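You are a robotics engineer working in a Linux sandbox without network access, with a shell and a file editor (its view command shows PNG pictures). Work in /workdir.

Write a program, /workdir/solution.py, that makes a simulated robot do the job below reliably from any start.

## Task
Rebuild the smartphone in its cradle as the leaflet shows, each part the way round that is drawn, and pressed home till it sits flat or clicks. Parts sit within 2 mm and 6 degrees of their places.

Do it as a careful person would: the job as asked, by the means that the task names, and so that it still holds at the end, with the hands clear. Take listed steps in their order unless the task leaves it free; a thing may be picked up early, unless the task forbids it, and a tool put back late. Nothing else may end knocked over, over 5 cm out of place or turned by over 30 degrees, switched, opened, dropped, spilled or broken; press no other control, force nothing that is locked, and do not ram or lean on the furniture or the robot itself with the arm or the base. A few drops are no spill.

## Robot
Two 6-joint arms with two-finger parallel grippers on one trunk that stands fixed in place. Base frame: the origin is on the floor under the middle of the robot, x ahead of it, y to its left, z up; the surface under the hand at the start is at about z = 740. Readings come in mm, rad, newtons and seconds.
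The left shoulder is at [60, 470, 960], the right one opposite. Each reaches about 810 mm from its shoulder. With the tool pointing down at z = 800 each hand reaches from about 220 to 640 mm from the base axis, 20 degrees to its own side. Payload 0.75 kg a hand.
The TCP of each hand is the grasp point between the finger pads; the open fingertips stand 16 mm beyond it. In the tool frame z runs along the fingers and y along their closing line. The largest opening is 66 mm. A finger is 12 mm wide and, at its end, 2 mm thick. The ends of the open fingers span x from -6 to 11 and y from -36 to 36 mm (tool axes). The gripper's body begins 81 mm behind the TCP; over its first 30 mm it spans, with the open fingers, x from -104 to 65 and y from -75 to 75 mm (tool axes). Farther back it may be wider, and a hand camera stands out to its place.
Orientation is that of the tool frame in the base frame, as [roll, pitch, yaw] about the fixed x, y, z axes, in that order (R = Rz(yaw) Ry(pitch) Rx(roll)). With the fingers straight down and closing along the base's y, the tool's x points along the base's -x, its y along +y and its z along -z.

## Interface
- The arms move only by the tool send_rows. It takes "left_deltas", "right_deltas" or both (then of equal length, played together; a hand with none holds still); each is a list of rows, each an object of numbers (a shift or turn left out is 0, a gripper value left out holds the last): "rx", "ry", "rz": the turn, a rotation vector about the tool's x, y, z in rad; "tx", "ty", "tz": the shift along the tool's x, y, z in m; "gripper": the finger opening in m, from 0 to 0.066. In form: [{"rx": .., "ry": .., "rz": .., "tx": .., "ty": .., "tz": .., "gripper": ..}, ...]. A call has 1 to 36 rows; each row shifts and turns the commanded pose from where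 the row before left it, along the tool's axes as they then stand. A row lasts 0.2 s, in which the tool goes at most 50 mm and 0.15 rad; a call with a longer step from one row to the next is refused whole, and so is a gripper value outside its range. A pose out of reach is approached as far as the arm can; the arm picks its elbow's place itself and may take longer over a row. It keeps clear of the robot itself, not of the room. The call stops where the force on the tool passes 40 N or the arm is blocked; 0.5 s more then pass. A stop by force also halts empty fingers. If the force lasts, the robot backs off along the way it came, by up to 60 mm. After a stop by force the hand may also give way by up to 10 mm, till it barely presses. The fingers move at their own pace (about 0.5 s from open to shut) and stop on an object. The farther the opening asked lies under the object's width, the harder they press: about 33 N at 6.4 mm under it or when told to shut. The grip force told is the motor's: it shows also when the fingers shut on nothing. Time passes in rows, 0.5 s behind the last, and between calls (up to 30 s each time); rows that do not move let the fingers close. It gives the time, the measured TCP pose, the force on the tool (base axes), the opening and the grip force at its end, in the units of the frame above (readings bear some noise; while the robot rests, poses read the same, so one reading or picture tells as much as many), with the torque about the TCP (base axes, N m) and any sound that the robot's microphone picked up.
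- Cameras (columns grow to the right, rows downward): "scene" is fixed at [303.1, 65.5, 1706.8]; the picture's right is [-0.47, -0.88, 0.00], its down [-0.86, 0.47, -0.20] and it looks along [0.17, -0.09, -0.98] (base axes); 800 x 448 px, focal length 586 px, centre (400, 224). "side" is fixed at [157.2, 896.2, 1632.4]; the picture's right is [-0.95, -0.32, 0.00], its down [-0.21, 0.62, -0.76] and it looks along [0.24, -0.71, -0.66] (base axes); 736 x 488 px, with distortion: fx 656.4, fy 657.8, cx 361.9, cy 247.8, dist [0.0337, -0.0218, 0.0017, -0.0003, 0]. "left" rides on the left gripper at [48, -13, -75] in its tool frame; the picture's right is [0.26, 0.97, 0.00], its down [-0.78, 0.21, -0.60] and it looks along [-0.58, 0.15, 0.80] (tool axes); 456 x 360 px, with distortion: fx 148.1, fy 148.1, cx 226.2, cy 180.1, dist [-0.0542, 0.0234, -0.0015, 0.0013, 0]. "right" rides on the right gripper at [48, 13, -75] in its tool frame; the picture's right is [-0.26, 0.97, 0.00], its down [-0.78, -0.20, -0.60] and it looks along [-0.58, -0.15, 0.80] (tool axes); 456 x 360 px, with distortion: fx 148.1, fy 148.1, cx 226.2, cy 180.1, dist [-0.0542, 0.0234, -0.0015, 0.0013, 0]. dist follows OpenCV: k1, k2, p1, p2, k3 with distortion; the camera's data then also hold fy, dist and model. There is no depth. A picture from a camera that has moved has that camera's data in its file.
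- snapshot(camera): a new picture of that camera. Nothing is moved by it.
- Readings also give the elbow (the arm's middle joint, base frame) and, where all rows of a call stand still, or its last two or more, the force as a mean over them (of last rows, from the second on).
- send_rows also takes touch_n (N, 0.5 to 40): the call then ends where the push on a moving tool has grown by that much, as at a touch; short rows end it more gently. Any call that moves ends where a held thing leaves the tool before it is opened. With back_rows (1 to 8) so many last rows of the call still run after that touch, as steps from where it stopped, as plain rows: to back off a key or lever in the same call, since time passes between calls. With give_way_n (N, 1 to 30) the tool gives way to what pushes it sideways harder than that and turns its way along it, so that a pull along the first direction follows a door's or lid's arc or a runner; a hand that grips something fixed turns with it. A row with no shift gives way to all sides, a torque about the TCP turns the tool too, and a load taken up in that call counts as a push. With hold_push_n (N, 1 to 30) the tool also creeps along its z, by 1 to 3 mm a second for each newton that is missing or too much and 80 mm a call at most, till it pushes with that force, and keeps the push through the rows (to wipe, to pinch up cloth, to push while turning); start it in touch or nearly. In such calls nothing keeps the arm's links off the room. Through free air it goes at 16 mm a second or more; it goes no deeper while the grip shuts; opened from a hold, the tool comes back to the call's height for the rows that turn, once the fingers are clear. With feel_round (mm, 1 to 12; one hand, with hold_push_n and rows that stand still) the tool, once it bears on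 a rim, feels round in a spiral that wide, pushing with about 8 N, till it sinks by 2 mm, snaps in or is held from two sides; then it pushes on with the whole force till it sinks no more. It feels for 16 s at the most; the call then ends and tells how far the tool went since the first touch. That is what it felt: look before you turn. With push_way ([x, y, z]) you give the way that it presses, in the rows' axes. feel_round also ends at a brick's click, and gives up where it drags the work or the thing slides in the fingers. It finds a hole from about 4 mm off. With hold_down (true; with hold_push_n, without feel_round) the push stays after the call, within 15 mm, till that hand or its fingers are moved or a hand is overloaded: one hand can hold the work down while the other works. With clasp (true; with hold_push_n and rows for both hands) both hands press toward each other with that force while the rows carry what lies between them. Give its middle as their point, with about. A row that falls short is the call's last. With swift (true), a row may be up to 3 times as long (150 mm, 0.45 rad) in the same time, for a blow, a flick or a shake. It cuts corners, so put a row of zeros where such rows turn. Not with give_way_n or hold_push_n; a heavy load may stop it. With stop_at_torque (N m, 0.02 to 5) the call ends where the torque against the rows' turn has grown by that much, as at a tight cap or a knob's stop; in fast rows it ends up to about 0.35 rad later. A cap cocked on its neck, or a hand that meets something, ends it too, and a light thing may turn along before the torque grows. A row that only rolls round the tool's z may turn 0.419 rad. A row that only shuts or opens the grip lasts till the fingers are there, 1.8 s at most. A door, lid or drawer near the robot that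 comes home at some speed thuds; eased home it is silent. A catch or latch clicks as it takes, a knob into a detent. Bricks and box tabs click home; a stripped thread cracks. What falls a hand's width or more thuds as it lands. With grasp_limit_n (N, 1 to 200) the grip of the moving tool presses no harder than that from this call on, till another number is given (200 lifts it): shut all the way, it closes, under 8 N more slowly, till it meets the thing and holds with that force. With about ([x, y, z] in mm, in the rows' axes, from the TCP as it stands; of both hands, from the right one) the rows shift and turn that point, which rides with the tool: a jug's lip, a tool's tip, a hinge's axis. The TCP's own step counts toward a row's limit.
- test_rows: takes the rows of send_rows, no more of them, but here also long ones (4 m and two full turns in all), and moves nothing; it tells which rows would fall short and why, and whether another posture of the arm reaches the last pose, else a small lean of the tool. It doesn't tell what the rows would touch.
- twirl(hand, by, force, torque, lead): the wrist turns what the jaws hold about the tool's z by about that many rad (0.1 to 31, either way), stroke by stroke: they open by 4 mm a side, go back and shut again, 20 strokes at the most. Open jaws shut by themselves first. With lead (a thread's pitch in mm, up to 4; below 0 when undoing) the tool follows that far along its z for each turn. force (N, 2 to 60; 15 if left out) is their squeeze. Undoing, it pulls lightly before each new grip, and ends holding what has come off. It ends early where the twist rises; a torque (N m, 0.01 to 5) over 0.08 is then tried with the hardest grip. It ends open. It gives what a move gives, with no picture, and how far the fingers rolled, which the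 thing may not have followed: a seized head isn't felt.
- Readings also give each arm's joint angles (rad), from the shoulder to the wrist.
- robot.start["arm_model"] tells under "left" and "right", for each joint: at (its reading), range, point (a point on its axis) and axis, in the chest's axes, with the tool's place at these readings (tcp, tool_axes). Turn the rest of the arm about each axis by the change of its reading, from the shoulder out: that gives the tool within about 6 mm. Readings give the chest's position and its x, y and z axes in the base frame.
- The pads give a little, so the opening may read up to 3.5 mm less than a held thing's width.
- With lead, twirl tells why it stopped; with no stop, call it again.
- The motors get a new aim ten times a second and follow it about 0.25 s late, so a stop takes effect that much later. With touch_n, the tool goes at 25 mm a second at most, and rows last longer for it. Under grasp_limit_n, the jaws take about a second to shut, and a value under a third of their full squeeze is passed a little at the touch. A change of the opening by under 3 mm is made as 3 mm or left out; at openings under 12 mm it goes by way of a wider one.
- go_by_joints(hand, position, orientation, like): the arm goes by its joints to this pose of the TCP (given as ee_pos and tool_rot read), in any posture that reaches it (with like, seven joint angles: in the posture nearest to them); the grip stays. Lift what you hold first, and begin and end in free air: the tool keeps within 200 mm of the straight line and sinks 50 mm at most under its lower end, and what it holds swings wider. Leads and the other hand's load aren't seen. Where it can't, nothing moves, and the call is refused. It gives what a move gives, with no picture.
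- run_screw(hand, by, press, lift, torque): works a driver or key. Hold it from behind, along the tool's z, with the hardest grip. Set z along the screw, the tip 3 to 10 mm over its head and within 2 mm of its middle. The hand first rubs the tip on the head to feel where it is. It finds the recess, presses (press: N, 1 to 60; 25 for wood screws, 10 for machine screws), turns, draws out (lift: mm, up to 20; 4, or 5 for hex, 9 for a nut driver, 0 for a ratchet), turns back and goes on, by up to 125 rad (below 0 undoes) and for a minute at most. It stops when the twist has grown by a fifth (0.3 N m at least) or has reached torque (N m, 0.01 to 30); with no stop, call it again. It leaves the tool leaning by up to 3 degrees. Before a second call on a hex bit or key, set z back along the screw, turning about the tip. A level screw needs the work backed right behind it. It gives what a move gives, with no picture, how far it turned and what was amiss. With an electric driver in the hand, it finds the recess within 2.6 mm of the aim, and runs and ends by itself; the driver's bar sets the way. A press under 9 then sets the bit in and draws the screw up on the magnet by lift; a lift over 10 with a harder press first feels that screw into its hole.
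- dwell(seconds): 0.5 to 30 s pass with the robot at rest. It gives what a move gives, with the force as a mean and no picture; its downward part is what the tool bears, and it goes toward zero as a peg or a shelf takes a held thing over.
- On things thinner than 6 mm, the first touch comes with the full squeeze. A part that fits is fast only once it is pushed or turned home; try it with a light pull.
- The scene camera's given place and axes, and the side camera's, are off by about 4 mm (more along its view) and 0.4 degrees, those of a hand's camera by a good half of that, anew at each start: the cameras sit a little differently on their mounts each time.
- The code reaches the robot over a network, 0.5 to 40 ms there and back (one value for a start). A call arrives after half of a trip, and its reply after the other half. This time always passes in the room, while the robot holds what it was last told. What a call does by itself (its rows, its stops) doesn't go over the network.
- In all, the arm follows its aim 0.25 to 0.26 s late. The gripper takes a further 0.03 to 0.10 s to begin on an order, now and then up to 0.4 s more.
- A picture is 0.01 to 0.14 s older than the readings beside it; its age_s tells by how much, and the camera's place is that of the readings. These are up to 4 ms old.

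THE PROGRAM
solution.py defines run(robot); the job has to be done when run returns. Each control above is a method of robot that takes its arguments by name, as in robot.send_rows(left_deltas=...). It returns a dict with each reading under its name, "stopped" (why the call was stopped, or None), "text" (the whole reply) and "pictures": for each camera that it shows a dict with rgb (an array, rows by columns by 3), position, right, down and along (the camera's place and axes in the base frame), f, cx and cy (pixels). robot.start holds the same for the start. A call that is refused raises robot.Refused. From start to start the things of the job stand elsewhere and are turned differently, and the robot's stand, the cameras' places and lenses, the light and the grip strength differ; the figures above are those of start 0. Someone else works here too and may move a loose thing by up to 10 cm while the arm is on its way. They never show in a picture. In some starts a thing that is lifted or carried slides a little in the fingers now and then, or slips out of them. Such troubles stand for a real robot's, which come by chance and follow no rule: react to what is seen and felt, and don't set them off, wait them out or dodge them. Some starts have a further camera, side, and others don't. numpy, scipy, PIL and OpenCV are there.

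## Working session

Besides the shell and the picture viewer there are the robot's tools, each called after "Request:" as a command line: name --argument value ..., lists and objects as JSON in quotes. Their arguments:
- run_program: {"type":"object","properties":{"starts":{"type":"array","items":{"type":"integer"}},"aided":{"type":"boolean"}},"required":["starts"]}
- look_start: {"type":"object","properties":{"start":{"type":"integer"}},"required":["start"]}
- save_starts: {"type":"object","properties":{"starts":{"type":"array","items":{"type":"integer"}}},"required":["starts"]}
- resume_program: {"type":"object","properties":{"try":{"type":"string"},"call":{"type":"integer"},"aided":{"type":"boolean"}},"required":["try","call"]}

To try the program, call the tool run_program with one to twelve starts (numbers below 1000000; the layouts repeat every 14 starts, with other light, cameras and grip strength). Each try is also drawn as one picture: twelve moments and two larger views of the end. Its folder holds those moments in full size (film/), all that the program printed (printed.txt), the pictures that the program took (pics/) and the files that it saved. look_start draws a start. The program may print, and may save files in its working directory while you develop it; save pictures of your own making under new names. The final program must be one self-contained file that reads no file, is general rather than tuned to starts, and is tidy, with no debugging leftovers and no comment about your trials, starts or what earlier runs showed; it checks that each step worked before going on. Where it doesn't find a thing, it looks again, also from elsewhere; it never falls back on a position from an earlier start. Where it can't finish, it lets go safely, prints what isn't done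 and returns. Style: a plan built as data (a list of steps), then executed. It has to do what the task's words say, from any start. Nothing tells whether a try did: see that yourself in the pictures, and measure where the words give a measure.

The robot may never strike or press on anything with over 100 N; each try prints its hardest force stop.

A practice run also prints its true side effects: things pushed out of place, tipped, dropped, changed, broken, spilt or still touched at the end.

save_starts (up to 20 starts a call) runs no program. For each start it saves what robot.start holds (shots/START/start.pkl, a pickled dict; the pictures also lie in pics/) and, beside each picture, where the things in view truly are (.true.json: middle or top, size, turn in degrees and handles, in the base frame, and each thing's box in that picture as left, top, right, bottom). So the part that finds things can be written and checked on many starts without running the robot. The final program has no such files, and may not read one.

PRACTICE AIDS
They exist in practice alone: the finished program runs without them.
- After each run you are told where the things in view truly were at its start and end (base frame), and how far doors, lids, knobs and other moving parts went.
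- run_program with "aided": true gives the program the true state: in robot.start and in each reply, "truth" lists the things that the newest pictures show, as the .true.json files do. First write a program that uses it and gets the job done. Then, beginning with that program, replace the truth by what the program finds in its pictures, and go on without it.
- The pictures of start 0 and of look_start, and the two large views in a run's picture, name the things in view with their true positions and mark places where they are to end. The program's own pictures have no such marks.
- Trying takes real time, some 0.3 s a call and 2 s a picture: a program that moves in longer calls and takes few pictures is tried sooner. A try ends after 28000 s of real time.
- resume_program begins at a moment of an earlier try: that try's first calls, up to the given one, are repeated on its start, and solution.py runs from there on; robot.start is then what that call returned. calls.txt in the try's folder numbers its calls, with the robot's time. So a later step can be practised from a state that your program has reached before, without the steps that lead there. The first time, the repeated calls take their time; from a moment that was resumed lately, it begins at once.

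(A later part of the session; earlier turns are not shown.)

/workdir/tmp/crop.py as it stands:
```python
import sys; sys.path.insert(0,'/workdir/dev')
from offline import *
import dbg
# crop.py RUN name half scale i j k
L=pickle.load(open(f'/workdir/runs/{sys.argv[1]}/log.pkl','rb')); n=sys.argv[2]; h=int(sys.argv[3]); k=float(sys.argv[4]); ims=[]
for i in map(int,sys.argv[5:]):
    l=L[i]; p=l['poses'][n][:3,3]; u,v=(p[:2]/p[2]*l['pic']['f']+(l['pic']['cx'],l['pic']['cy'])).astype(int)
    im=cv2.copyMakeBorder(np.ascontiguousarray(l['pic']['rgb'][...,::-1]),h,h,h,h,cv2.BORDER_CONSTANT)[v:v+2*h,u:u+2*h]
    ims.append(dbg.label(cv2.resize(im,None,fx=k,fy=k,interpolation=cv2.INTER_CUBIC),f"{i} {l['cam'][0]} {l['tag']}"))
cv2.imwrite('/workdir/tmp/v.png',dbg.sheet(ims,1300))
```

```bash
cd /workdir && sed -n 1520,1660p runs/074_start73/trace.txt | grep -v "run t=" | cut -c1-170 | head -90; grep "^CK" runs/074_start73/trace.txt | sed -n 38,100p | cut -c1-150
```

```text
   push 7 [-0.66 -0.64  0.18] F [-0.4 -0.2  8.8] aim1 1.044 False
   push 12 [-0.24 -0.97  0.61] F [ 0.5  0.3 13.6] aim1 1.060 False
NEWS 1302.1 ['heard: snap']
   push 17 [ 0.04 -1.84  1.73] F [ 11.9 -10.3  18.2] aim1 1.076 True
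  PRESSED board cover 17 True
  picture 176 t=1307.1
   see l cradle          like 0.88 sup 0.67 shift [ 0.22 -0.26 -0.09] [ 4. -5.  2.] chi 1.7 blur 0.72
   see l screen frame    like 0.87 sup 0.58 shift [ 0.01 -0.03  0.11] [ 1. -3.  0.] chi 1.8 blur 0.73
   see l board cover     like 0.91 sup 0.70 shift [ 0.53  0.07 -1.05] [-26.  -9.  -9.] chi 1.2 blur 0.74
  picture 177 t=1310.0
   see l cradle          like 0.92 sup 0.71 shift [ 0.05 -0.19 -0.46] [-0.  5.  1.] chi 1.8 blur 0.72
   see l screen frame    like 0.90 sup 0.62 shift [ 0.03 -0.02  0.01] [ 0. -1.  1.] chi 0.6 blur 0.72
   see l board cover     like 0.97 sup 0.77 shift [-0.1   0.11  0.7 ] [26.  2.  4.] chi 1.6 blur 0.72
  picture 178 t=1312.8
   see l cradle          like 0.91 sup 0.77 shift [-0.36  0.61  0.59] [ 1. -0. -1.] chi 2.3 blur 0.67
   see l screen frame    like 0.90 sup 0.69 shift [-0.02 -0.04  0.04] [ 0. -1.  1.] chi 0.7 blur 0.69
   see l board cover     like 0.96 sup 0.81 shift [0.06 0.04 0.06] [ 4. -1.  3.] chi 1.0 blur 0.72
  INSPECT board cover 3 [ 0.44  0.18 -0.34  4.04 -9.13 -2.84] misfit [ 0.52 -0.12]
CK 767 placed board cover t=1313 truth [572.0, 45.0, 768.0] yaw -89.0 tilt 0 [768.0, 769.0]
CK 767 done board cover t=1313 truth [572.0, 45.0, 768.0] yaw -89.0 tilt 0 [768.0, 769.0]
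  picture 179 t=1315.5
   see l cradle          like 0.93 sup 0.79 shift [ 0.22 -0.42 -0.21] [ 2.  2. -2.] chi 1.9 blur 0.71
   see l screen frame    like 0.92 sup 0.73 shift [ 0.04  0.07 -0.07] [ 1. -1. -2.] chi 1.5 blur 0.72
   see l battery         like 0.90 sup 0.63 shift [-0.62 -0.22  0.42] [-11.  20.  21.] chi 0.8 blur 0.74
  picture 180 t=1318.6
   see l cradle          like 0.94 sup 0.80 shift [-0.04 -0.11 -0.05] [-1.  1. -0.] chi 0.4 blur 0.74
   see l screen frame    like 0.93 sup 0.73 shift [0.01 0.12 0.02] [ 0.  0. -3.] chi 1.8 blur 0.71
   see l battery         like 0.96 sup 0.77 shift [ 0.05 -0.01  0.82] [ 2. 16. -0.] chi 2.7 blur 0.66
  picture 181 t=1321.7
   see l cradle          like 0.94 sup 0.79 shift [-0.02  0.49 -0.07] [ 2.  1. -2.] chi 1.4 blur 0.64
   see l screen frame    like 0.95 sup 0.74 shift [ 0.07 -0.05 -0.08] [-0. -0. -1.] chi 1.1 blur 0.67
   see l battery         like 0.96 sup 0.75 shift [-0.01 -0.29  0.21] [-2.  1. -2.] chi 3.0 blur 0.70
  INSPECT battery 3 [ -0.69  -0.37   1.29 -10.92  37.22  19.99] misfit [1.25 2.61]
LEG battery left cost 0.5 heading 0 lean 28 tilt [0. 0.]
  picture 182 t=1325.6
   see l cradle          like 0.94 sup 0.80 shift [-0.48 -0.01 -0.31] [ 2. -0.  3.] chi 1.6 blur 0.72
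   see l screen frame    like 0.93 sup 0.74 shift [-0.02  0.1  -0.02] [ 1. -2. -2.] chi 2.0 blur 0.73
   ends battery [ 0.29 -0.01  2.01]
   see l battery         like 0.90 sup 0.63 shift [-0.13 -0.07 -0.17] [ 1. -1.  2.] chi 2.0 blur 0.74
   OFFSET battery [ -0.73  -0.42   1.26 -10.39  37.18  21.03]
  picture 183 t=1330.0
   see l cradle          like 0.94 sup 0.81 shift [ 0.11 -0.42  0.11] [1. 1. 1.] chi 2.2 blur 0.68
   see l screen frame    like 0.94 sup 0.76 shift [-0.01  0.05  0.05] [ 2. -3. -1.] chi 2.3 blur 0.71
   see l battery         like 0.91 sup 0.70 shift [-0.01  0.04 -0.28] [-0. -1.  0.] chi 1.8 blur 0.73
   OFFSET battery [ -0.71  -0.42   1.14 -10.94  36.48  21.31]
   at [-0.21  0.58 -0.43] opening 66
   shut [-0.21  0.25 -0.44] width 52.1 of 53
CK 786 held battery t=1344 truth [527.0, 44.0, 790.0] yaw -87.0 tilt 2 [786.0, 794.0]
  picture 184 t=1345.6
   see l cradle          like 0.95 sup 0.85 shift [ 0.18 -0.16  0.02] [3. 2. 2.] chi 1.7 blur 0.72
   see l screen frame    like 0.95 sup 0.80 shift [ 0.01  0.02 -0.01] [ 1. -1. -0.] chi 1.2 blur 0.73
   see l battery         like 0.90 sup 0.73 shift [ 0.27  0.19 -0.25] [ -1. -35.   7.] chi 1.9 blur 0.74
   OFFSET battery [  2.06  -1.71  17.5  -33.63 -73.65   5.44]
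  picture 185 t=1348.0
   see l cradle          like 0.95 sup 0.84 shift [-0.01  0.05 -0.11] [0. 0. 0.] chi 0.6 blur 0.76
   see l screen frame    like 0.95 sup 0.79 shift [-0.01  0.03 -0.04] [ 1. -2.  0.] chi 1.7 blur 0.77
   see l battery         like 0.94 sup 0.76 shift [-0.    0.   -0.08] [-8.  9.  2.] chi 0.7 blur 0.77
   OFFSET battery [  0.36  -0.18  11.12 -40.79 -25.31   5.72]
   push [ 0.23  2.25 -0.29] [-34. -24.  11.]
   push [-1.88  0.25 -0.28] [-36. -15.  15.]
   push [-3.5  -0.25  0.84] [-13.   4.  15.]
  picture 186 t=1359.7
   see l cradle          like 0.92 sup 0.78 shift [-0.9   0.4   0.14] [-7. -7. -2.] chi 6.3 blur 0.74
   see l screen frame    like 0.94 sup 0.77 shift [-0.16  0.21  0.09] [ 4. -1. -0.] chi 2.7 blur 0.75
   see l battery         like 0.89 sup 0.70 shift [-0.12  0.01 -0.05] [ 8. 28.  0.] chi 1.7 blur 0.75
   OFFSET battery [-2.2  -0.03  1.05 -3.24 41.19 14.24]
  DRAWN battery True corner [-2.55  0.43  2.13] [-3. 41. 14.] worst [-2.57  0.45]
  picture 187 t=1363.7
   see l cradle          like 0.94 sup 0.81 shift [-0.01 -0.09 -0.08] [-2. -1. -1.] chi 0.9 blur 0.71
   see l screen frame    like 0.94 sup 0.78 shift [-0.04  0.12 -0.02] [ 2. -1. -0.] chi 1.8 blur 0.74
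   see l battery         like 0.92 sup 0.74 shift [ 0.08 -0.03  0.09] [ -7. -20.  -0.] chi 1.1 blur 0.76
   OFFSET battery [  0.73  -1.67  10.05 -31.14 -51.44  -1.46]
   push [-0.87  2.83 -0.65] [-37. -24.  14.]
   push [-1.73  1.45 -0.86] [-48. -22.  11.]
   push [-1.89  1.25 -0.47] [-37. -12.  24.]
  picture 188 t=1377.2
   see l cradle          like 0.93 sup 0.79 shift [ 0.13  0.28 -0.16] [-1. -2.  0.] chi 1.5 blur 0.77
   see l screen frame    like 0.94 sup 0.77 shift [-0.03  0.14 -0.01] [ 4. -1.  0.] chi 2.3 blur 0.77
   see l battery         like 0.91 sup 0.71 shift [-0.05  0.02 -0.21] [-2. 13.  0.] chi 0.9 blur 0.76
   OFFSET battery [ -1.4   -0.94   0.91 -42.62   3.23  24.32]
  DRAWN battery True corner [-2.04  1.65 -0.11] [-43.   3.  24.] worst [-2.04  1.64]
  picture 189 t=1381.2
   see l cradle          like 0.93 sup 0.80 shift [-0.15 -0.54  0.03] [-2.  2. -2.] chi 2.3 blur 0.73
   see l screen frame    like 0.93 sup 0.76 shift [-0.02  0.04  0.  ] [ 2. -0. -0.] chi 1.3 blur 0.74
   see l battery         like 0.90 sup 0.72 shift [ 0.06 -0.07  0.16] [ 10. -16.   0.] chi 1.0 blur 0.75
   OFFSET battery [  2.42  -1.56  10.24 -26.66 -54.68   0.07]
   push [ 0.31  2.05 -0.69] [-35. -25.   8.]
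   push [-1.83  1.5  -0.59] [-45. -24.   8.]
   push [-2.3   1.55 -0.12] [-33. -15.  18.]
  picture 190 t=1398.4
CK 461 placed card reader t=821 truth [572.0, 31.0, 766.0] yaw -92.0 tilt 0 [764.0, 767.0]
CK 461 done card reader t=821 truth [572.0, 31.0, 766.0] yaw -92.0 tilt 0 [764.0, 767.0]
CK 467 done main board t=831 truth [572.0, 45.0, 764.0] yaw -90.0 tilt 0 [762.0, 766.0]
CK 479 held chip shield t=854 truth [508.0, -165.0, 782.0] yaw -97.0 tilt 1 [781.0, 784.0]
CK 497 held chip shield t=886 truth [399.0, 7.0, 765.0] yaw -90.0 tilt 1 [763.0, 767.0]
CK 513 placed chip shield t=909 truth [573.0, 56.0, 768.0] yaw -90.0 tilt 2 [766.0, 770.0]
CK 528 held chip shield t=935 truth [574.0, 53.0, 796.0] yaw -91.0 tilt 2 [794.0, 798.0]
CK 546 placed chip shield t=961 truth [572.0, 54.0, 768.0] yaw -91.0 tilt 2 [766.0, 770.0]
CK 559 placed chip shield t=981 truth [573.0, 54.0, 767.0] yaw -91.0 tilt 2 [764.0, 769.0]
CK 559 done chip shield t=981 truth [573.0, 54.0, 767.0] yaw -91.0 tilt 2 [764.0, 769.0]
CK 579 held main board t=1013 truth [572.0, 39.0, 794.0] yaw -94.0 tilt 3 [790.0, 797.0]
CK 599 placed main board t=1041 truth [572.0, 45.0, 764.0] yaw -90.0 tilt 0 [762.0, 766.0]
CK 599 done main board t=1041 truth [572.0, 45.0, 764.0] yaw -90.0 tilt 0 [762.0, 766.0]
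CK 611 held battery t=1060 truth [417.0, 274.0, 780.0] yaw -79.0 tilt 0 [777.0, 783.0]
CK 632 placed battery t=1091 truth [528.0, 46.0, 765.0] yaw -90.0 tilt 0 [762.0, 767.0]
CK 632 done battery t=1091 truth [528.0, 46.0, 765.0] yaw -90.0 tilt 0 [762.0, 767.0]
CK 638 done vibration unit t=1100 truth [488.0, 24.0, 765.0] yaw -90.0 tilt 0 [762.0, 767.0]
CK 638 done loudspeaker t=1100 truth [488.0, 61.0, 765.0] yaw -90.0 tilt 0 [762.0, 767.0]
CK 653 held speaker cover t=1126 truth [439.0, -240.0, 783.0] yaw -97.0 tilt 3 [781.0, 786.0]
CK 679 placed speaker cover t=1173 truth [488.0, 46.0, 770.0] yaw -91.0 tilt 0 [769.0, 770.0]
CK 695 placed speaker cover t=1198 truth [488.0, 45.0, 768.0] yaw -91.0 tilt 0 [768.0, 769.0]
CK 695 done speaker cover t=1198 truth [488.0, 45.0, 768.0] yaw -91.0 tilt 0 [768.0, 769.0]
CK 701 done main board t=1207 truth [572.0, 45.0, 764.0] yaw -90.0 tilt 0 [762.0, 766.0]
CK 714 held board cover t=1230 truth [450.0, -150.0, 782.0] yaw -97.0 tilt 1 [781.0, 784.0]
CK 733 held board cover t=1262 truth [402.0, 8.0, 766.0] yaw -90.0 tilt 0 [765.0, 767.0]
CK 753 placed board cover t=1292 truth [572.0, 45.0, 770.0] yaw -89.0 tilt 0 [769.0, 770.0]
CK 767 placed board cover t=1313 truth [572.0, 45.0, 768.0] yaw -89.0 tilt 0 [768.0, 769.0]
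CK 767 done board cover t=1313 truth [572.0, 45.0, 768.0] yaw -89.0 tilt 0 [768.0, 769.0]
CK 786 held battery t=1344 truth [527.0, 44.0, 790.0] yaw -87.0 tilt 2 [786.0, 794.0]
CK 843 held battery t=1428 truth [400.0, 4.0, 768.0] yaw -90.0 tilt 0 [765.0, 770.0]
CK 865 placed battery t=1459 truth [528.0, 45.0, 765.0] yaw -89.0 tilt 0 [762.0, 767.0]
CK 878 placed battery t=1481 truth [528.0, 45.0, 765.0] yaw -89.0 tilt 0 [762.0, 767.0]
CK 890 placed battery t=1499 truth [528.0, 45.0, 765.0] yaw -89.0 tilt 0 [762.0, 767.0]
CK 908 placed battery t=1529 truth [528.0, 45.0, 765.0] yaw -89.0 tilt 0 [762.0, 767.0]
CK 919 held battery t=1548 truth [529.0, 43.0, 794.0] yaw -90.0 tilt 1 [790.0, 797.0]
CK 980 held battery t=1640 truth [402.0, 2.0, 770.0] yaw -90.0 tilt 0 [767.0, 773.0]
CK 1038 held battery t=1727 truth [401.0, 2.0, 769.0] yaw -90.0 tilt 0 [766.0, 771.0]
CK 1071 placed battery t=1774 truth [526.0, 45.0, 766.0] yaw -89.0 tilt 2 [762.0, 769.0]
CK 1084 dropped battery t=1797 truth [528.0, 47.0, 766.0] yaw -96.0 tilt 2 [762.0, 769.0]
CK 1101 held battery t=1826 truth [527.0, 45.0, 789.0] yaw -96.0 tilt 2 [785.0, 792.0]
CK 1159 held battery t=1913 truth [400.0, 1.0, 767.0] yaw -90.0 tilt 1 [764.0, 770.0]
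CK 1165 dropped battery t=1922 truth [530.0, 40.0, 766.0] yaw -88.0 tilt 2 [762.0, 770.0]
CK 1187 held battery t=1960 truth [528.0, 39.0, 790.0] yaw -88.0 tilt 2 [787.0, 794.0]
CK 1190 dropped battery t=1964 truth [530.0, 42.0, 766.0] yaw -89.0 tilt 2 [762.0, 770.0]
CK 1213 held battery t=2003 truth [530.0, 40.0, 792.0] yaw -88.0 tilt 3 [788.0, 796.0]
CK 1246 dropped battery t=2052 truth [528.0, 43.0, 766.0] yaw -89.0 tilt 2 [762.0, 769.0]
CK 1270 held battery t=2093 truth [527.0, 42.0, 790.0] yaw -88.0 tilt 2 [786.0, 794.0]
CK 1343 held battery t=2205 truth [403.0, 0.0, 769.0] yaw -89.0 tilt 0 [766.0, 772.0]
CK 1403 held battery t=2295 truth [400.0, 2.0, 769.0] yaw -90.0 tilt 0 [766.0, 772.0]
CK 1460 held battery t=2378 truth [402.0, 5.0, 769.0] yaw -89.0 tilt 0 [766.0, 772.0]
CK 1522 held battery t=2471 truth [400.0, 2.0, 766.0] yaw -89.0 tilt 1 [763.0, 769.0]
CK 1561 placed battery t=2528 truth [528.0, 46.0, 765.0] yaw -90.0 tilt 0 [762.0, 767.0]
CK 1579 placed battery t=2559 truth [528.0, 45.0, 765.0] yaw -90.0 tilt 0 [762.0, 767.0]
CK 1592 placed battery t=2581 truth [528.0, 45.0, 765.0] yaw -90.0 tilt 0 [762.0, 767.0]
CK 1592 done battery t=2581 truth [528.0, 45.0, 765.0] yaw -90.0 tilt 0 [762.0, 767.0]
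CK 1598 done earpiece t=2590 truth [596.0, 28.0, 764.0] yaw -90.0 tilt 0 [762.0, 767.0]
CK 1614 held back cover t=2621 truth [599.0, 351.0, 774.0] yaw 80.0 tilt 6 [767.0, 782.0]
CK 1642 placed back cover t=2671 truth [540.0, 46.0, 770.0] yaw -90.0 tilt 6 [762.0, 778.0]
CK 1653 held back cover t=2688 truth [539.0, 46.0, 796.0] yaw -89.0 tilt 6 [788.0, 804.0]
CK 1676 placed back cover t=2723 truth [540.0, 45.0, 768.0] yaw -90.0 tilt 0 [763.0, 772.0]
CK 1693 placed back cover t=2749 truth [540.0, 45.0, 766.0] yaw -90.0 tilt 0 [762.0, 771.0]
CK 1693 done back cover t=2749 truth [540.0, 45.0, 766.0] yaw -90.0 tilt 0 [762.0, 771.0]
```

```bash
cd /workdir && python3 tmp/crop.py 074_start73 battery 70 3 150 168 179 180 181 186 188 190 && sed -n 1,180p src/b_models.py
```

```text
Traceback (most recent call last):
  File "/workdir/tmp/crop.py", line 9, in <module>
    ims.append(dbg.label(cv2.resize(im,None,fx=k,fy=k,interpolation=cv2.INTER_CUBIC),f"{i} {l['cam'][0]} {l['tag']}"))
                         ~~~~~~~~~~^^^^^^^^^^^^^^^^^^^^^^^^^^^^^^^^^^^^^^^^^^^^^^^^^
cv2.error: OpenCV(4.12.0) /io/opencv/modules/imgproc/src/resize.cpp:4208: error: (-215:Assertion failed) !ssize.empty() in function 'resize'
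```

View /workdir/tmp/v.png

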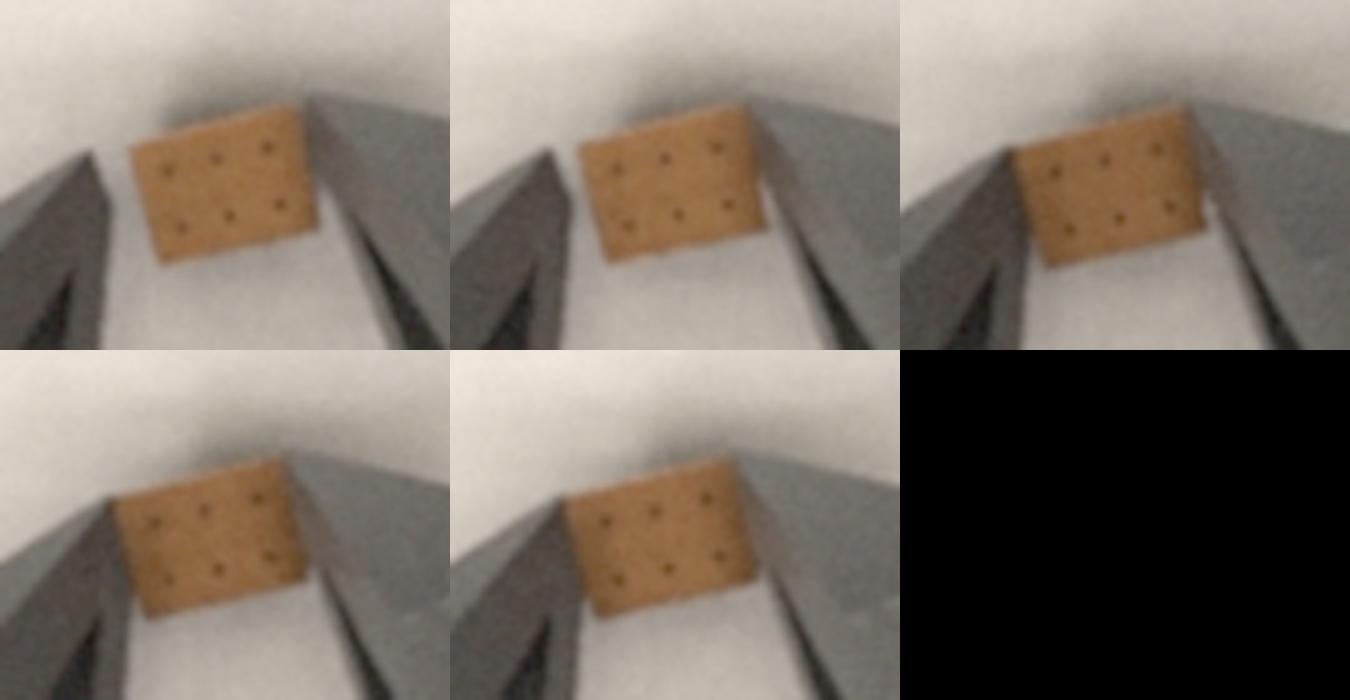

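```bash
cd /workdir && python3 tmp/crop.py 074_start73 battery 80 2.7 179 180 181 182 186 188 && sed -n 1,180p src/b_models.py
```

```text
# ------------------------------------------------------------------------------------------------ things

TABLE_Z, MAT_HEIGHT, STAND_HEIGHT = 740., 6., 7.
PLAY = .37
SIGNS = list(product((-1, 1), repeat=2))

# size: length, width, height.  host, seat: what takes the part, and where.  mat, stand: where it is laid out.
# bite: height of the fingertips over its underside.  period: the turn in degrees after which it looks the same.
# hover: the height over its seat at which it is let go, or None if it has to be drawn in between its brackets.
Part = namedtuple('Part', 'size host seat mat stand bite period hover clicks')
FRAME, BOARD, BACK = 'screen frame', 'main board', 'back cover'
PARTS = {
    FRAME: Part((136, 60, 4.4), 'cradle', (0, 0, 11.85), 'wide mat', (52, -45), .6, 360, .3, False),
    'earpiece': Part((10, 18, 4.5), FRAME, (55.8, -17.5, 4.4), 'module mat', (85, -62), 1.5, 180, None, False),
    'wide camera': Part((12, 12, 6), FRAME, (54.8, 3, 4.4), 'module mat', (85, 0), 3, 90, 3., True),
    'main camera': Part((14, 14, 7), FRAME, (53.8, 19.5, 4.4), 'module mat', (85, 62), 3.8, 90, 3., True),
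    'vibration unit': Part((16, 11, 5), FRAME, (-51.6, -21.2, 4.4), 'module mat', (30, -62), 1.7, 180, None, False),
    'loudspeaker': Part((18, 22, 5), FRAME, (-51.6, 15.6, 4.4), 'module mat', (30, 62), 2., 180, None, False),
    'charging socket': Part((18, 14, 5), FRAME, (-51.6, -5.55, 4.4), 'module mat', (30, 0), 2.3, 360, 3., True),
    BOARD: Part((24, 53, 2), FRAME, (31.6, 0, 4.4), 'wide mat', (-85, -45), .4, 360, None, False),
    'card reader': Part((14, 17, 2.9), BOARD, (0, -14.2, 2), 'module mat', (-25, -35), .3, 180, 3., True),
    'chip shield': Part((18, 24, 2.9), BOARD, (0, 11.5, 2), 'module mat', (-25, 35), .3, 180, 3., True),
    'battery': Part((56, 53, 4.5), FRAME, (-11.5, 0, 4.4), 'wide mat', (-85, 45), 1.8, 360, None, False),
    'speaker cover': Part((18, 55, 1.5), FRAME, (-51.6, 0, 9.7), 'module mat', (-82, -45), -1.3, 180, 2.4, True),
    'board cover': Part((24, 55, 1.5), FRAME, (31.6, 0, 9.7), 'module mat', (-82, 45), -1.3, 180, 3.4, True),
    BACK: Part((136, 60, 9), FRAME, (0, 0, 4.4), None, None, 4., 360, 2.6, True),
}
MATS = {'module mat': (230, 190), 'wide mat': (260, 190)}
LARGE = {'cradle', *MATS, FRAME, BACK}

UNKNOWN, SHADOWY = '?', 'nest'
PAINTS = dict(
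    table=(106, 134, 147), mat=(185, 182, 165), stand=(120, 117, 103), finger=(34, 33, 31), plate=(62, 64, 66),
    nest=(180, 178, 160), screw=(190, 190, 185), ochre=(170, 134, 35),
    yellow=(205, 165, 52), black=(30, 30, 30), metal=(142, 144, 140), pocket=(114, 116, 114), brass=(188, 153, 65),
    charcoal=(56, 56, 54), ring=(176, 176, 170), lens=(35, 35, 35), iris=(54, 66, 118), red=(172, 68, 53),
    slot=(58, 48, 45), cone=(90, 92, 90), blue=(60, 93, 150), tin=(188, 188, 180), chip=(48, 50, 54),
    white=(220, 216, 198), silver=(203, 202, 194), orange=(155, 83, 40), copper=(178, 113, 62), dot=(80, 58, 40),
    gold=(215, 188, 82), green=(55, 107, 70), clip=(120, 135, 115), grey=(128, 130, 128), band=(205, 168, 45),
    print=(115, 115, 112), teal=(55, 138, 126), island=(62, 64, 62))


def faces_of(name):
    """A thing's pose as it is and, if it is small enough to tumble, turned onto its face."""
    return [np.eye(4)] + ([] if name in LARGE else [pose_of(np.diag([1, -1, -1]), (0, 0, PARTS[name].size[2]))])


def rect(length, width, x=0., y=0., radius=0.):
    arc = np.linspace(0, np.pi / 2, 4 if radius > 1.6 else 2) if radius else [0.]
    return np.array([(x + a * (length / 2 - radius) + radius * np.cos(t + i * np.pi / 2),
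                      y + b * (width / 2 - radius) + radius * np.sin(t + i * np.pi / 2))
                     for i, (a, b) in enumerate([(1, 1), (-1, 1), (-1, -1), (1, -1)]) for t in arc])


def disc(diameter, x=0., y=0.):
    t = np.arange(14) * np.pi / 7
    return np.c_[x + .508 * diameter * np.cos(t), y + .508 * diameter * np.sin(t)]


def arrow(tail, tip, half_width):
    return np.array([(tip, 0), (tail, half_width), (tail, -half_width)], float)


def at_height(outline, z):
    return np.c_[outline, np.full(len(outline), float(z))]


def decals(z, *marks):
    return [(at_height(outline, z + .01 * (i + 1)), paint) for i, (outline, paint) in enumerate(marks)]


def prism(outline, bottom, top, paint, top_outline=None):
    """The faces of an upright body; its sides are painted by the way they face, as they catch the light differently."""
    low, high = at_height(outline, bottom), at_height(outline if top_outline is None else top_outline, top)
    faces = [(high, paint)]
    for i in range(-1, len(low) - 1):
        out = np.cross(low[i + 1] - low[i], high[i] - low[i])
        way = int(np.round(np.arctan2(out[1], out[0]) / (np.pi / 2) + .01)) % 4
        faces.append((np.array([low[i], low[i + 1], high[i + 1], high[i]]), f'{paint}|{way}'))
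    return faces


def hull(points, paint):
    shell = ConvexHull(points)
    rings = [(points[corners], plane[:3]) for corners, plane in zip(shell.simplices, shell.equations)]
    return [(r if np.cross(r[1] - r[0], r[2] - r[0]) @ out > 0 else r[::-1], paint) for r, out in rings]


def brackets(name, paint, height):
    """The four corner pieces that hold a part on its host."""
    (length, width, _), (x, y, z) = PARTS[name].size, PARTS[name].seat
    a, b = length / 2 + PLAY, width / 2 + PLAY
    return [face for i, j in SIGNS
            for outline in (rect(4, 1, x + i * (a - 1), y + j * (b + .5)), rect(1, 4, x + i * (a + .5), y + j * (b - 1)))
            for face in prism(outline, z, z + height, paint)]


class Shape:
    """Flat convex faces, each a ring of corners with a paint."""

    def __init__(self, faces):
        self.paints = [paint for _, paint in faces]
        self.corners = np.vstack([ring for ring, _ in faces])
        self.first = np.cumsum([0] + [len(ring) for ring, _ in faces])
        self.next = np.arange(len(self.corners)) + 1
        self.next[self.first[1:] - 1] = self.first[:-1]
        normals = np.add.reduceat(np.cross(self.corners, self.corners[self.next]), self.first[:-1])
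        self.normals = normals / np.maximum(np.linalg.norm(normals, axis=1), 1e-9)[:, None]


def part_shape(name, paint, *marks, radius=0., proud=.35, more=()):
    length, width, height = PARTS[name].size
    outline = rect(length, width, radius=radius)
    return Shape(prism(outline, 0, height, paint) + decals(0, (outline[::-1], paint)) + decals(height + proud, *marks) + list(more))


def frame_shape():
    held = [name for name, part in PARTS.items() if part.host == FRAME and 'cover' not in name]
    pockets = [(rect(*np.subtract(PARTS[name].size[:2], 2), *PARTS[name].seat[:2]), 'pocket') for name in held]
    outline = rect(136, 59.6, radius=6)
    return Shape(prism(outline, 0, 2.6, 'chip')[1:] + prism(outline, 2.6, 4.4, 'metal')
                 + decals(4.4, *pockets) + decals(4.6, (arrow(-10, 10.2, 13), 'yellow'))
                 + [face for name in held for face in brackets(name, 'black', 1.5)]
                 + [face for i in (-1, 1) for face in prism(rect(1.07, 23.6, i * 65.4), 4.4, 6.6, 'black')])


def cradle_shape():
    faces = prism(rect(175.3, 99.35, radius=4.8), -5.5, 0, 'plate')
    faces += decals(0, (arrow(-14.1, 16, 18), 'ochre'), (arrow(72, 86.4, 10.3), 'ochre'))
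    for i in (-1, 1):
        faces += prism(rect(29.5, 70.5, i * 58.6), 0, 11.85, 'nest')
    for i, j in SIGNS:
        faces += decals(1.35, (disc(7.1, i * 80.6, j * 42.75), 'screw'), (disc(3.1, i * 80.6, j * 42.75), 'plate'))
        for guide in (rect(3.4, 18, i * 70.1, j * 21.4), rect(21.1, 3.4, i * 61.25, j * 32.1)):
            faces += prism(guide, 11.85, 15.2, 'nest')
    return Shape(faces)


def mat_shape(mat):
    stands = [rect(.6 * part.size[0], .6 * part.size[1], *part.stand) for part in PARTS.values() if part.mat == mat]
    return Shape(prism(rect(*MATS[mat], radius=7.5), -MAT_HEIGHT, 0, 'mat')
                 + [face for outline in stands for face in prism(outline, 0, STAND_HEIGHT, 'stand')])


def finger_shape(opening):
    """The fingers in the tool's axes; only their ends are drawn, what lies behind them just hides the view."""
    end = np.array([(8.4, .1, 16.6), (-1.5, .1, 16.6), (8.4, 1.5, 16.6), (-1.5, 1.5, 16.6),
                    (15.7, 2.8, -15), (-11.55, 2.8, -15), (15.9, 12.95, -15), (-7.55, 12.95, -15)])
    root = np.array([(15.5, 2.5, -14), (-13, 2.5, -14), (15.5, 13, -14), (-10, 13, -14), (24, 4.5, -44), (24, 24, -44),
                     (27, 5.5, -54), (27, 25, -54), (-28, 6, -55), (-28, 25, -55), (24, 6, -72), (24, 26, -72),
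                     (-28, 7, -72), (-28, 26, -72)])
    return Shape([face for side in (-1, 1) for points, paint in ((end, 'finger'), (root, UNKNOWN))
                  for face in hull((points + (0, opening / 2, 0)) * (1, side, 1), paint)])


SHAPES = {name: part_shape(name, *paints, **options) for name, paints, options in [
    ('main camera', ['brass', (disc(11.2), 'ring'), (disc(9.3), 'lens'), (disc(4.2), 'iris')], dict(proud=.45)),
    ('wide camera', ['charcoal', (disc(9.8), 'ring'), (disc(7.8), 'lens'), (disc(3.7), 'iris')], {}),
    ('earpiece', ['red', (rect(3.7, 12.7, radius=1.2), 'slot')], {}),
    ('loudspeaker', ['charcoal', (rect(12.3, 16.4, radius=2.5), 'ring'), (rect(8, 12, radius=2), 'cone')], {}),
    ('charging socket', ['blue', (rect(8.2, 9.2, -4.5), 'tin'), (rect(3.8, 3.8, 4.65, 3), 'chip'),
                         (rect(1.2, 2.4, 5.6, -3.5), 'tin'), (rect(1.2, 2.4, 3.1, -3.5), 'tin')], {}),
    ('vibration unit', ['silver', (rect(10.7, 5.7), 'orange')], {}),
    ('chip shield', ['copper', *[(disc(1.5, x, y), 'dot') for x in (-4, 4) for y in (-7, 0, 7)]], {}),
    ('card reader', ['white', (rect(8, 10, radius=1), 'gold'), (rect(8, .4), 'dot')], {}),
    ('board cover', ['grey', (rect(1.65, 18, 6, -14), 'gold'), (rect(1.65, 18, -6, 14), 'gold')], dict(radius=1)),
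    ('speaker cover', ['charcoal', (rect(1.65, 18, 4.5, -14), 'gold'), (rect(1.65, 18, -4.5, 14), 'gold')], dict(radius=1)),
    (BOARD, ['green', (rect(8.8, 8.8, 1, 14.9), 'chip'), (rect(5.8, 4.8, 3, 4.9), 'chip'),
                    (rect(2.2, 1.2, -3.9, 7.9), 'white'), (rect(1.2, 2.2, -3.9, 4.9), 'white'),
                    *[(rect(1.8, 3, x, y), 'gold') for x in (-3.5, 0, 3.5) for y in (-16.1, -11.6)]],
     dict(proud=0, more=brackets('chip shield', 'clip', 1.2) + brackets('card reader', 'black', 1.2))),
    ('battery', ['charcoal', (rect(9.45, 51.4, 22.2), 'band'), (rect(7, 27, 8.2, 8), UNKNOWN), (rect(2.6, 42.5, -.7, -.3), 'print'),
                 *[(rect(1.5, 21.7 + end, -7.3 - 2.9 * i, (21.7 - end) / 2), 'print') for i, end in enumerate((16, 22, 21, 15, 15, 19))]],
     dict(proud=.1)),
    (BACK, ['teal', (rect(16.8, 32.3, 53.9, 11.5, radius=4), 'island'), (disc(12.2, 54, 19.6), 'ring'),
                    (disc(9.6, 54, 19.6), 'lens'), (disc(10.4, 54, 3), 'ring'), (disc(8.3, 54, 3), 'lens'),
                    (rect(7, 30, -42.5), UNKNOWN)], dict(radius=6, proud=.5)),
]}
SHAPES.update({FRAME: frame_shape(), 'cradle': cradle_shape(), **{mat: mat_shape(mat) for mat in MATS}})
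TABLE = Shape(decals(TABLE_Z, (rect(450, 1100, 530), 'table')))
```

View /workdir/tmp/v.png

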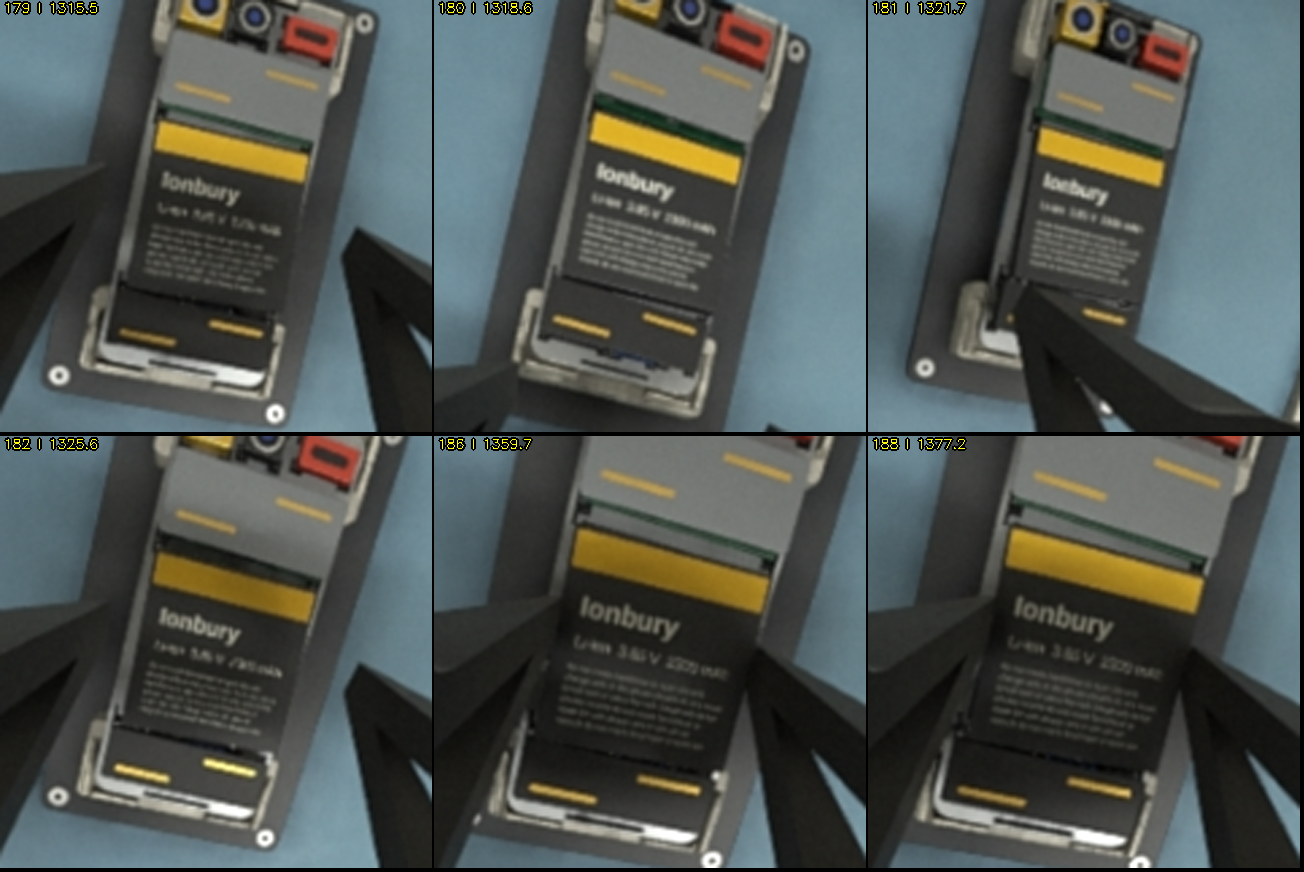

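```bash
cd /workdir && sed -n 1235,1275p runs/074_start73/trace.txt | grep "run t=\|push\|DRAWN" | cut -c1-220; echo; sed -n 1575,1640p runs/074_start73/trace.txt | grep "run t=\|push\|DRAWN\|NEWS" | cut -c1-220; echo; sed -n 1655,1700p runs/074_start73/trace.txt | grep "run t=\|push\|DRAWN\|NEWS" | cut -c1-220; grep -n "NEWS" runs/074_start73/trace.txt | cut -c1-200
```

```text
   run t=1044.9 miss [-2.19  2.14 -1.12] [ 8.03  0.42 -0.2 ] F [-4.1  4.3  2.3] sag [0. 3. 0. 1. 2. 4.] q [-0.7   0.37  2.15  0.97  0.44  1.45]
   run t=1047.6 miss [0.7  0.36 0.87] [-6.48 -1.24  3.08] F [-3.8  3.6  2. ] sag [ 1.  3.  1. -4.  1.  6.] q [-0.71  0.42  2.16  1.07  0.43  1.35]
   run t=1050.5 miss [0.88 0.13 0.93] [ 1.55 -1.08  0.78] F [-3.4  4.4  2.6] sag [ 2.  3.  1. -3.  1.  9.] q [-0.71  0.43  2.17  1.1   0.41  1.31]
   run t=1052.2 miss [-0.22 -0.92  0.05] [ 4.68 -1.45 -2.53] F [-3.8  3.8  2.2] sag [ 2.  2.  1. -0.  1.  8.] q [-0.7   0.45  2.17  1.13  0.4   1.27]
   run t=1054.0 miss [-0.04  0.32 -0.84] [-0.82 -0.74 -3.28] F [-3.8  4.1  2.4] sag [ 2.  3.  1. -1.  1.  7.] q [-0.71  0.45  2.16  1.12  0.41  1.28]
   run t=1055.7 miss [ 0.04 -0.58 -0.1 ] [ 0.43  1.94 -2.42] F [-3.4  4.2  3.1] sag [ 1.  2.  1. -1.  2.  6.] q [-0.7   0.45  2.17  1.14  0.41  1.27]
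   run t=1063.1 miss [ 1.92 -0.36  5.74] [-17.3   -7.53  -6.35] F [-7.9 10.   1.8] sag [  4.   2.   7. -15.  -5.   1.] q [-0.88  0.97  1.    0.54  0.87  2.  ]
   run t=1065.5 miss [-0.4  -2.39 -1.37] [ 3.3  -4.26 -4.92] F [-7.4  9.   2.2] sag [  3.  -1.   5. -12.  -6.  -3.] q [-0.87  0.95  1.03  0.53  0.82  2.  ]
   run t=1067.9 miss [-0.06  1.04 -0.38] [-1.85  3.02  5.91] F [-6.7  9.3  2.5] sag [  2.  -0.   4. -13.  -3.   1.] q [-0.87  0.97  1.    0.51  0.84  2.03]
   run t=1069.7 miss [-0.77  0.06  0.45] [-1.86 -2.04  3.06] F [-8.5  9.8  2.5] sag [  2.  -0.   5. -14.  -3.   2.] q [-0.86  0.98  1.    0.5   0.84  2.03]
   run t=1071.4 miss [-0.2  -0.31  0.02] [ 3.67  1.29 -1.24] F [-7.4  9.7  2.4] sag [  2.  -0.   5. -12.  -1.   1.] q [-0.87  0.98  1.01  0.51  0.83  2.01]
   push [ 1.68  1.38 -0.22] [-34. -36.   0.]
   push [-0.34 -0.62 -1.27] [-33. -27.   4.]
   push [-0.6  -0.83 -1.15] [ -3. -17.   7.]

   run t=1333.0 miss [-0.29  0.73  0.95] [ 2.77 -2.91  0.9 ] F [-7.8 10.7  2.6] sag [  2.   0.   6. -12.  -4.   3.] q [-0.87  1.02  0.9   0.46  0.95  2.06]
   run t=1334.7 miss [-1.14 -0.5  -0.66] [ 1.36 -1.63 -5.14] F [-8.5  9.4  1.4] sag [  1.   0.   6. -10.  -5.   1.] q [-0.87  1.03  0.9   0.47  0.94  2.04]
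   run t=1336.5 miss [1.28 0.82 0.53] [1.12 0.54 1.54] F [-8.1 10.5  2.4] sag [  2.   1.   6. -10.  -4.   2.] q [-0.87  1.03  0.91  0.47  0.94  2.04]
   run t=1338.2 miss [ 0.08 -0.09  0.66] [-1.38 -2.65 -1.46] F [-8.3 11.6  2. ] sag [  1.   0.   6. -10.  -5.   1.] q [-0.87  1.03  0.9   0.47  0.95  2.05]
   run t=1339.9 miss [-0.21  0.58 -0.43] [-1.57 -1.77 -4.38] F [-8.8 11.2  1.9] sag [  1.   1.   6. -12.  -5.   0.] q [-0.87  1.03  0.89  0.47  0.95  2.04]
   run t=1345.6 miss [-0.41  0.6   2.04] [-0.02  2.78  1.36] F [-8.3  8.9  1.4] sag [  1.   2.   7. -11.  -1.   6.] q [-0.88  0.97  0.99  0.55  0.87  1.98]
   run t=1348.0 miss [ 1.17 -1.35 -1.28] [ 1.11 -0.64 -4.03] F [-8.2  9.8  2.6] sag [  3.   1.   6. -10.  -1.   4.] q [-0.87  0.98  0.97  0.5   0.89  2.02]
   run t=1350.2 miss [ 0.51 -0.04 -0.24] [ 0.78 -0.2  -1.29] F [-8.5 10.5  1.9] sag [  3.   0.   7. -10.  -2.   3.] q [-0.87  1.    0.96  0.52  0.89  2.02]
   run t=1352.0 miss [-0.37  0.4  -0.92] [ 0.43 -1.2  -6.38] F [-8.  10.4  1.4] sag [ 2.  0.  6. -9. -2. -1.] q [-0.87  1.01  0.95  0.52  0.89  2.01]
   push [ 0.23  2.25 -0.29] [-34. -24.  11.]
   push [-1.88  0.25 -0.28] [-36. -15.  15.]
   push [-3.5  -0.25  0.84] [-13.   4.  15.]
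  DRAWN battery True corner [-2.55  0.43  2.13] [-3. 41. 14.] worst [-2.57  0.45]
   run t=1363.7 miss [ 0.89  0.19 -0.06] [-6.42 -2.55  1.98] F [-7.2  9.6  1.8] sag [  3.   1.   6. -14.  -5.  -0.] q [-0.88  0.97  1.01  0.56  0.85  1.97]
   run t=1366.0 miss [-0.62 -0.71  1.04] [ 2.77 -0.29  1.01] F [-7.6  9.   1.9] sag [  2.   0.   6. -12.  -5.   0.] q [-0.87  0.98  0.99  0.54  0.85  2.  ]
   run t=1367.8 miss [-0.95  0.39  0.22] [-0.81  1.98 -0.24] F [-7.9 10.4  2.3] sag [  1.   0.   6. -12.  -3.   1.] q [-0.88  0.99  0.99  0.55  0.85  1.99]
   run t=1369.5 miss [ 0.48  0.72 -1.21] [ 0.75 -3.19 -3.89] F [-7.9 10.   2.1] sag [  1.   1.   5. -12.  -4.  -0.] q [-0.88  0.99  0.98  0.54  0.86  1.99]
   push [-0.87  2.83 -0.65] [-37. -24.  14.]
   push [-1.73  1.45 -0.86] [-48. -22.  11.]
   push [-1.89  1.25 -0.47] [-37. -12.  24.]
  DRAWN battery True corner [-2.04  1.65 -0.11] [-43.   3.  24.] worst [-2.04  1.64]
   run t=1381.2 miss [-0.73  0.39 -0.33] [7.44 2.28 2.32] F [-3.6  5.4  2.6] sag [ 1.  1.  6. -7. -2.  1.] q [-0.88  0.97  1.01  0.56  0.85  1.97]
   run t=1383.7 miss [-0.33  0.6  -0.21] [-5.1  -4.42 -4.09] F [-6.7  8.8  1.7] sag [  0.   1.   5. -10.  -4.  -2.] q [-0.87  0.99  0.98  0.53  0.87  2.  ]
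   run t=1385.4 miss [ 1.49 -0.06  0.41] [ 1.46 -1.47  2.85] F [-4.4  5.8  1.4] sag [ 1.  1.  5. -8. -4. -1.] q [-0.87  0.98  1.01  0.54  0.84  1.99]
   run t=1387.2 miss [ 0.85 -0.72  0.6 ] [-1.11  1.6   2.26] F [-5.9  7.8  1.4] sag [ 1.  0.  5. -9. -4.  1.] q [-0.87  0.98  1.01  0.54  0.84  1.99]
   run t=1388.9 miss [-0.02  1.06  0.51] [-3.7   3.41  1.08] F [-7.4  8.9  3.6] sag [  1.   1.   5. -10.  -2.   2.] q [-0.88  0.99  0.99  0.54  0.85  1.99]
   run t=1390.6 miss [0.13 0.21 0.18] [-1.15 -3.7  -3.11] F [-7.6  9.2  2.6] sag [  1.   1.   6. -12.  -4.   1.] q [-0.87  0.99  0.99  0.53  0.85  2.  ]
   push [ 0.31  2.05 -0.69] [-35. -25.   8.]
   push [-1.83  1.5  -0.59] [-45. -24.   8.]
   push [-2.3   1.55 -0.12] [-33. -15.  18.]

   run t=1411.9 miss [-0.01 -0.97  0.14] [ 2.43 -2.82 -3.37] F [-4.4  9.   3.2] sag [ -0.  -1.   5. -14.   5.   2.] q [-1.11  0.86  1.25  0.61  0.87  1.7 ]
   run t=1414.5 miss [-0.02 -0.92 -0.02] [-0.91 -0.62 -1.18] F [-4.   9.9  2.4] sag [  0.  -2.   5. -15.   5.   3.] q [-1.11  0.89  1.25  0.62  0.84  1.69]
   run t=1417.4 miss [-0.42  1.36 -0.02] [ 5.33 -2.76 -3.88] F [-4.2  8.7  3.3] sag [ -0.  -1.   5. -12.   4.  -0.] q [-1.11  0.9   1.24  0.62  0.84  1.68]
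   run t=1419.1 miss [-0.57 -0.51 -0.96] [-2.51  1.39  0.66] F [-4.4  9.1  2.8] sag [ -1.  -1.   5. -13.   5.  -0.] q [-1.11  0.9   1.24  0.63  0.85  1.68]
   run t=1420.9 miss [-0.16  0.21 -0.66] [0.86 1.83 0.25] F [-4.4  9.7  2.2] sag [ -1.  -1.   4. -12.   6.  -1.] q [-1.11  0.91  1.24  0.64  0.83  1.67]
   run t=1422.6 miss [-1.28  1.45 -0.76] [2.7  1.86 1.23] F [-3.1  9.   2.4] sag [ -2.  -1.   4. -11.   8.  -0.] q [-1.11  0.92  1.23  0.64  0.83  1.67]
   run t=1424.3 miss [ 0.27  0.52 -0.5 ] [-3.42 -3.3   1.12] F [-3.7  8.9  2.6] sag [ -2.  -1.   3. -12.   7.   0.] q [-1.11  0.92  1.23  0.63  0.84  1.68]
   run t=1430.6 miss [2.91 0.64 3.62] [  5.66 -13.71  -2.84] F [-8.3 10.9  1. ] sag [ 1.  0.  6. -9. -7. -1.] q [-0.88  0.96  1.01  0.54  0.86  1.99]
   run t=1432.8 miss [-0.8  -0.17  0.82] [-0.8   4.03  2.6 ] F [-8.8 10.2  2.6] sag [  0.  -0.   6. -11.  -3.   2.] q [-0.87  0.98  0.99  0.53  0.87  2.  ]
   run t=1435.3 miss [ 2.22  0.72 -0.94] [ 0.68 -3.51 -1.22] F [-5.6  8.4  2. ] sag [  2.  -0.   6. -10.  -5.   1.] q [-0.88  0.98  0.99  0.52  0.86  2.  ]
   run t=1437.0 miss [-0.49 -0.14  0.46] [-1.94 -0.46 -2.68] F [-8.2 10.5  2.6] sag [  2.  -0.   6. -11.  -4.  -0.] q [-0.87  0.99  0.98  0.53  0.87  2.  ]
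   run t=1438.8 miss [-0.41  1.37 -0.85] [-0.1  -1.15  3.25] F [-9.3 10.3  1.8] sag [  1.   1.   5. -11.  -5.   3.] q [-0.87  0.99  0.98  0.52  0.86  2.01]
   run t=1440.5 miss [ 0.37 -0.76 -0.51] [ 1.13  4.22 -1.45] F [-5.8  8.3  1.9] sag [  1.   0.   5. -11.  -3.   3.] q [-0.87  0.99  1.    0.53  0.85  1.99]
   push [ 0.68  0.05 -0.9 ] [-37. -31.  10.]
   push [ 0.45 -0.43 -0.73] [-35. -26.  10.]
   push [ 0.06 -0.55 -0.19] [-13. -17.   8.]
  DRAWN battery True corner [ 0.37 -0.89 -0.35] [-15.  -6.  -2.] worst [-0.89  0.4 ]
   run t=1453.3 miss [-2.89  1.37 -3.94] [ 4.83  9.12 -0.57] F [-2.1  5.2  1.2] sag [-0.  1.  3. -8.  1.  3.] q [-0.92  0.9   1.09  0.69  0.84  1.87]
302:NEWS 275.3 ['heard: snap']
507:NEWS 411.9 ['heard: snap']
732:NEWS 645.9 ['heard: snap']
927:NEWS 810.2 ['heard: snap']
1129:NEWS 970.1 ['heard: snap']
1395:NEWS 1186.9 ['heard: snap']
1524:NEWS 1302.1 ['heard: snap']
2080:NEWS 1797.2 ['stopped in row 4 (left hand): the held thing left the tool; the commanded pose is now the measured one']
2226:NEWS 1921.9 ['stopped in row 5 (left hand): the held thing left the tool; the commanded pose is now the measured one']
2279:NEWS 1964.3 ['stopped in row 6 (left hand): the held thing left the tool; the commanded pose is now the measured one']
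2379:NEWS 2051.6 ['stopped in row 6 (left hand): the held thing left the tool; the commanded pose is now the measured one']
3102:NEWS 2738.1 ['heard: snap']
```

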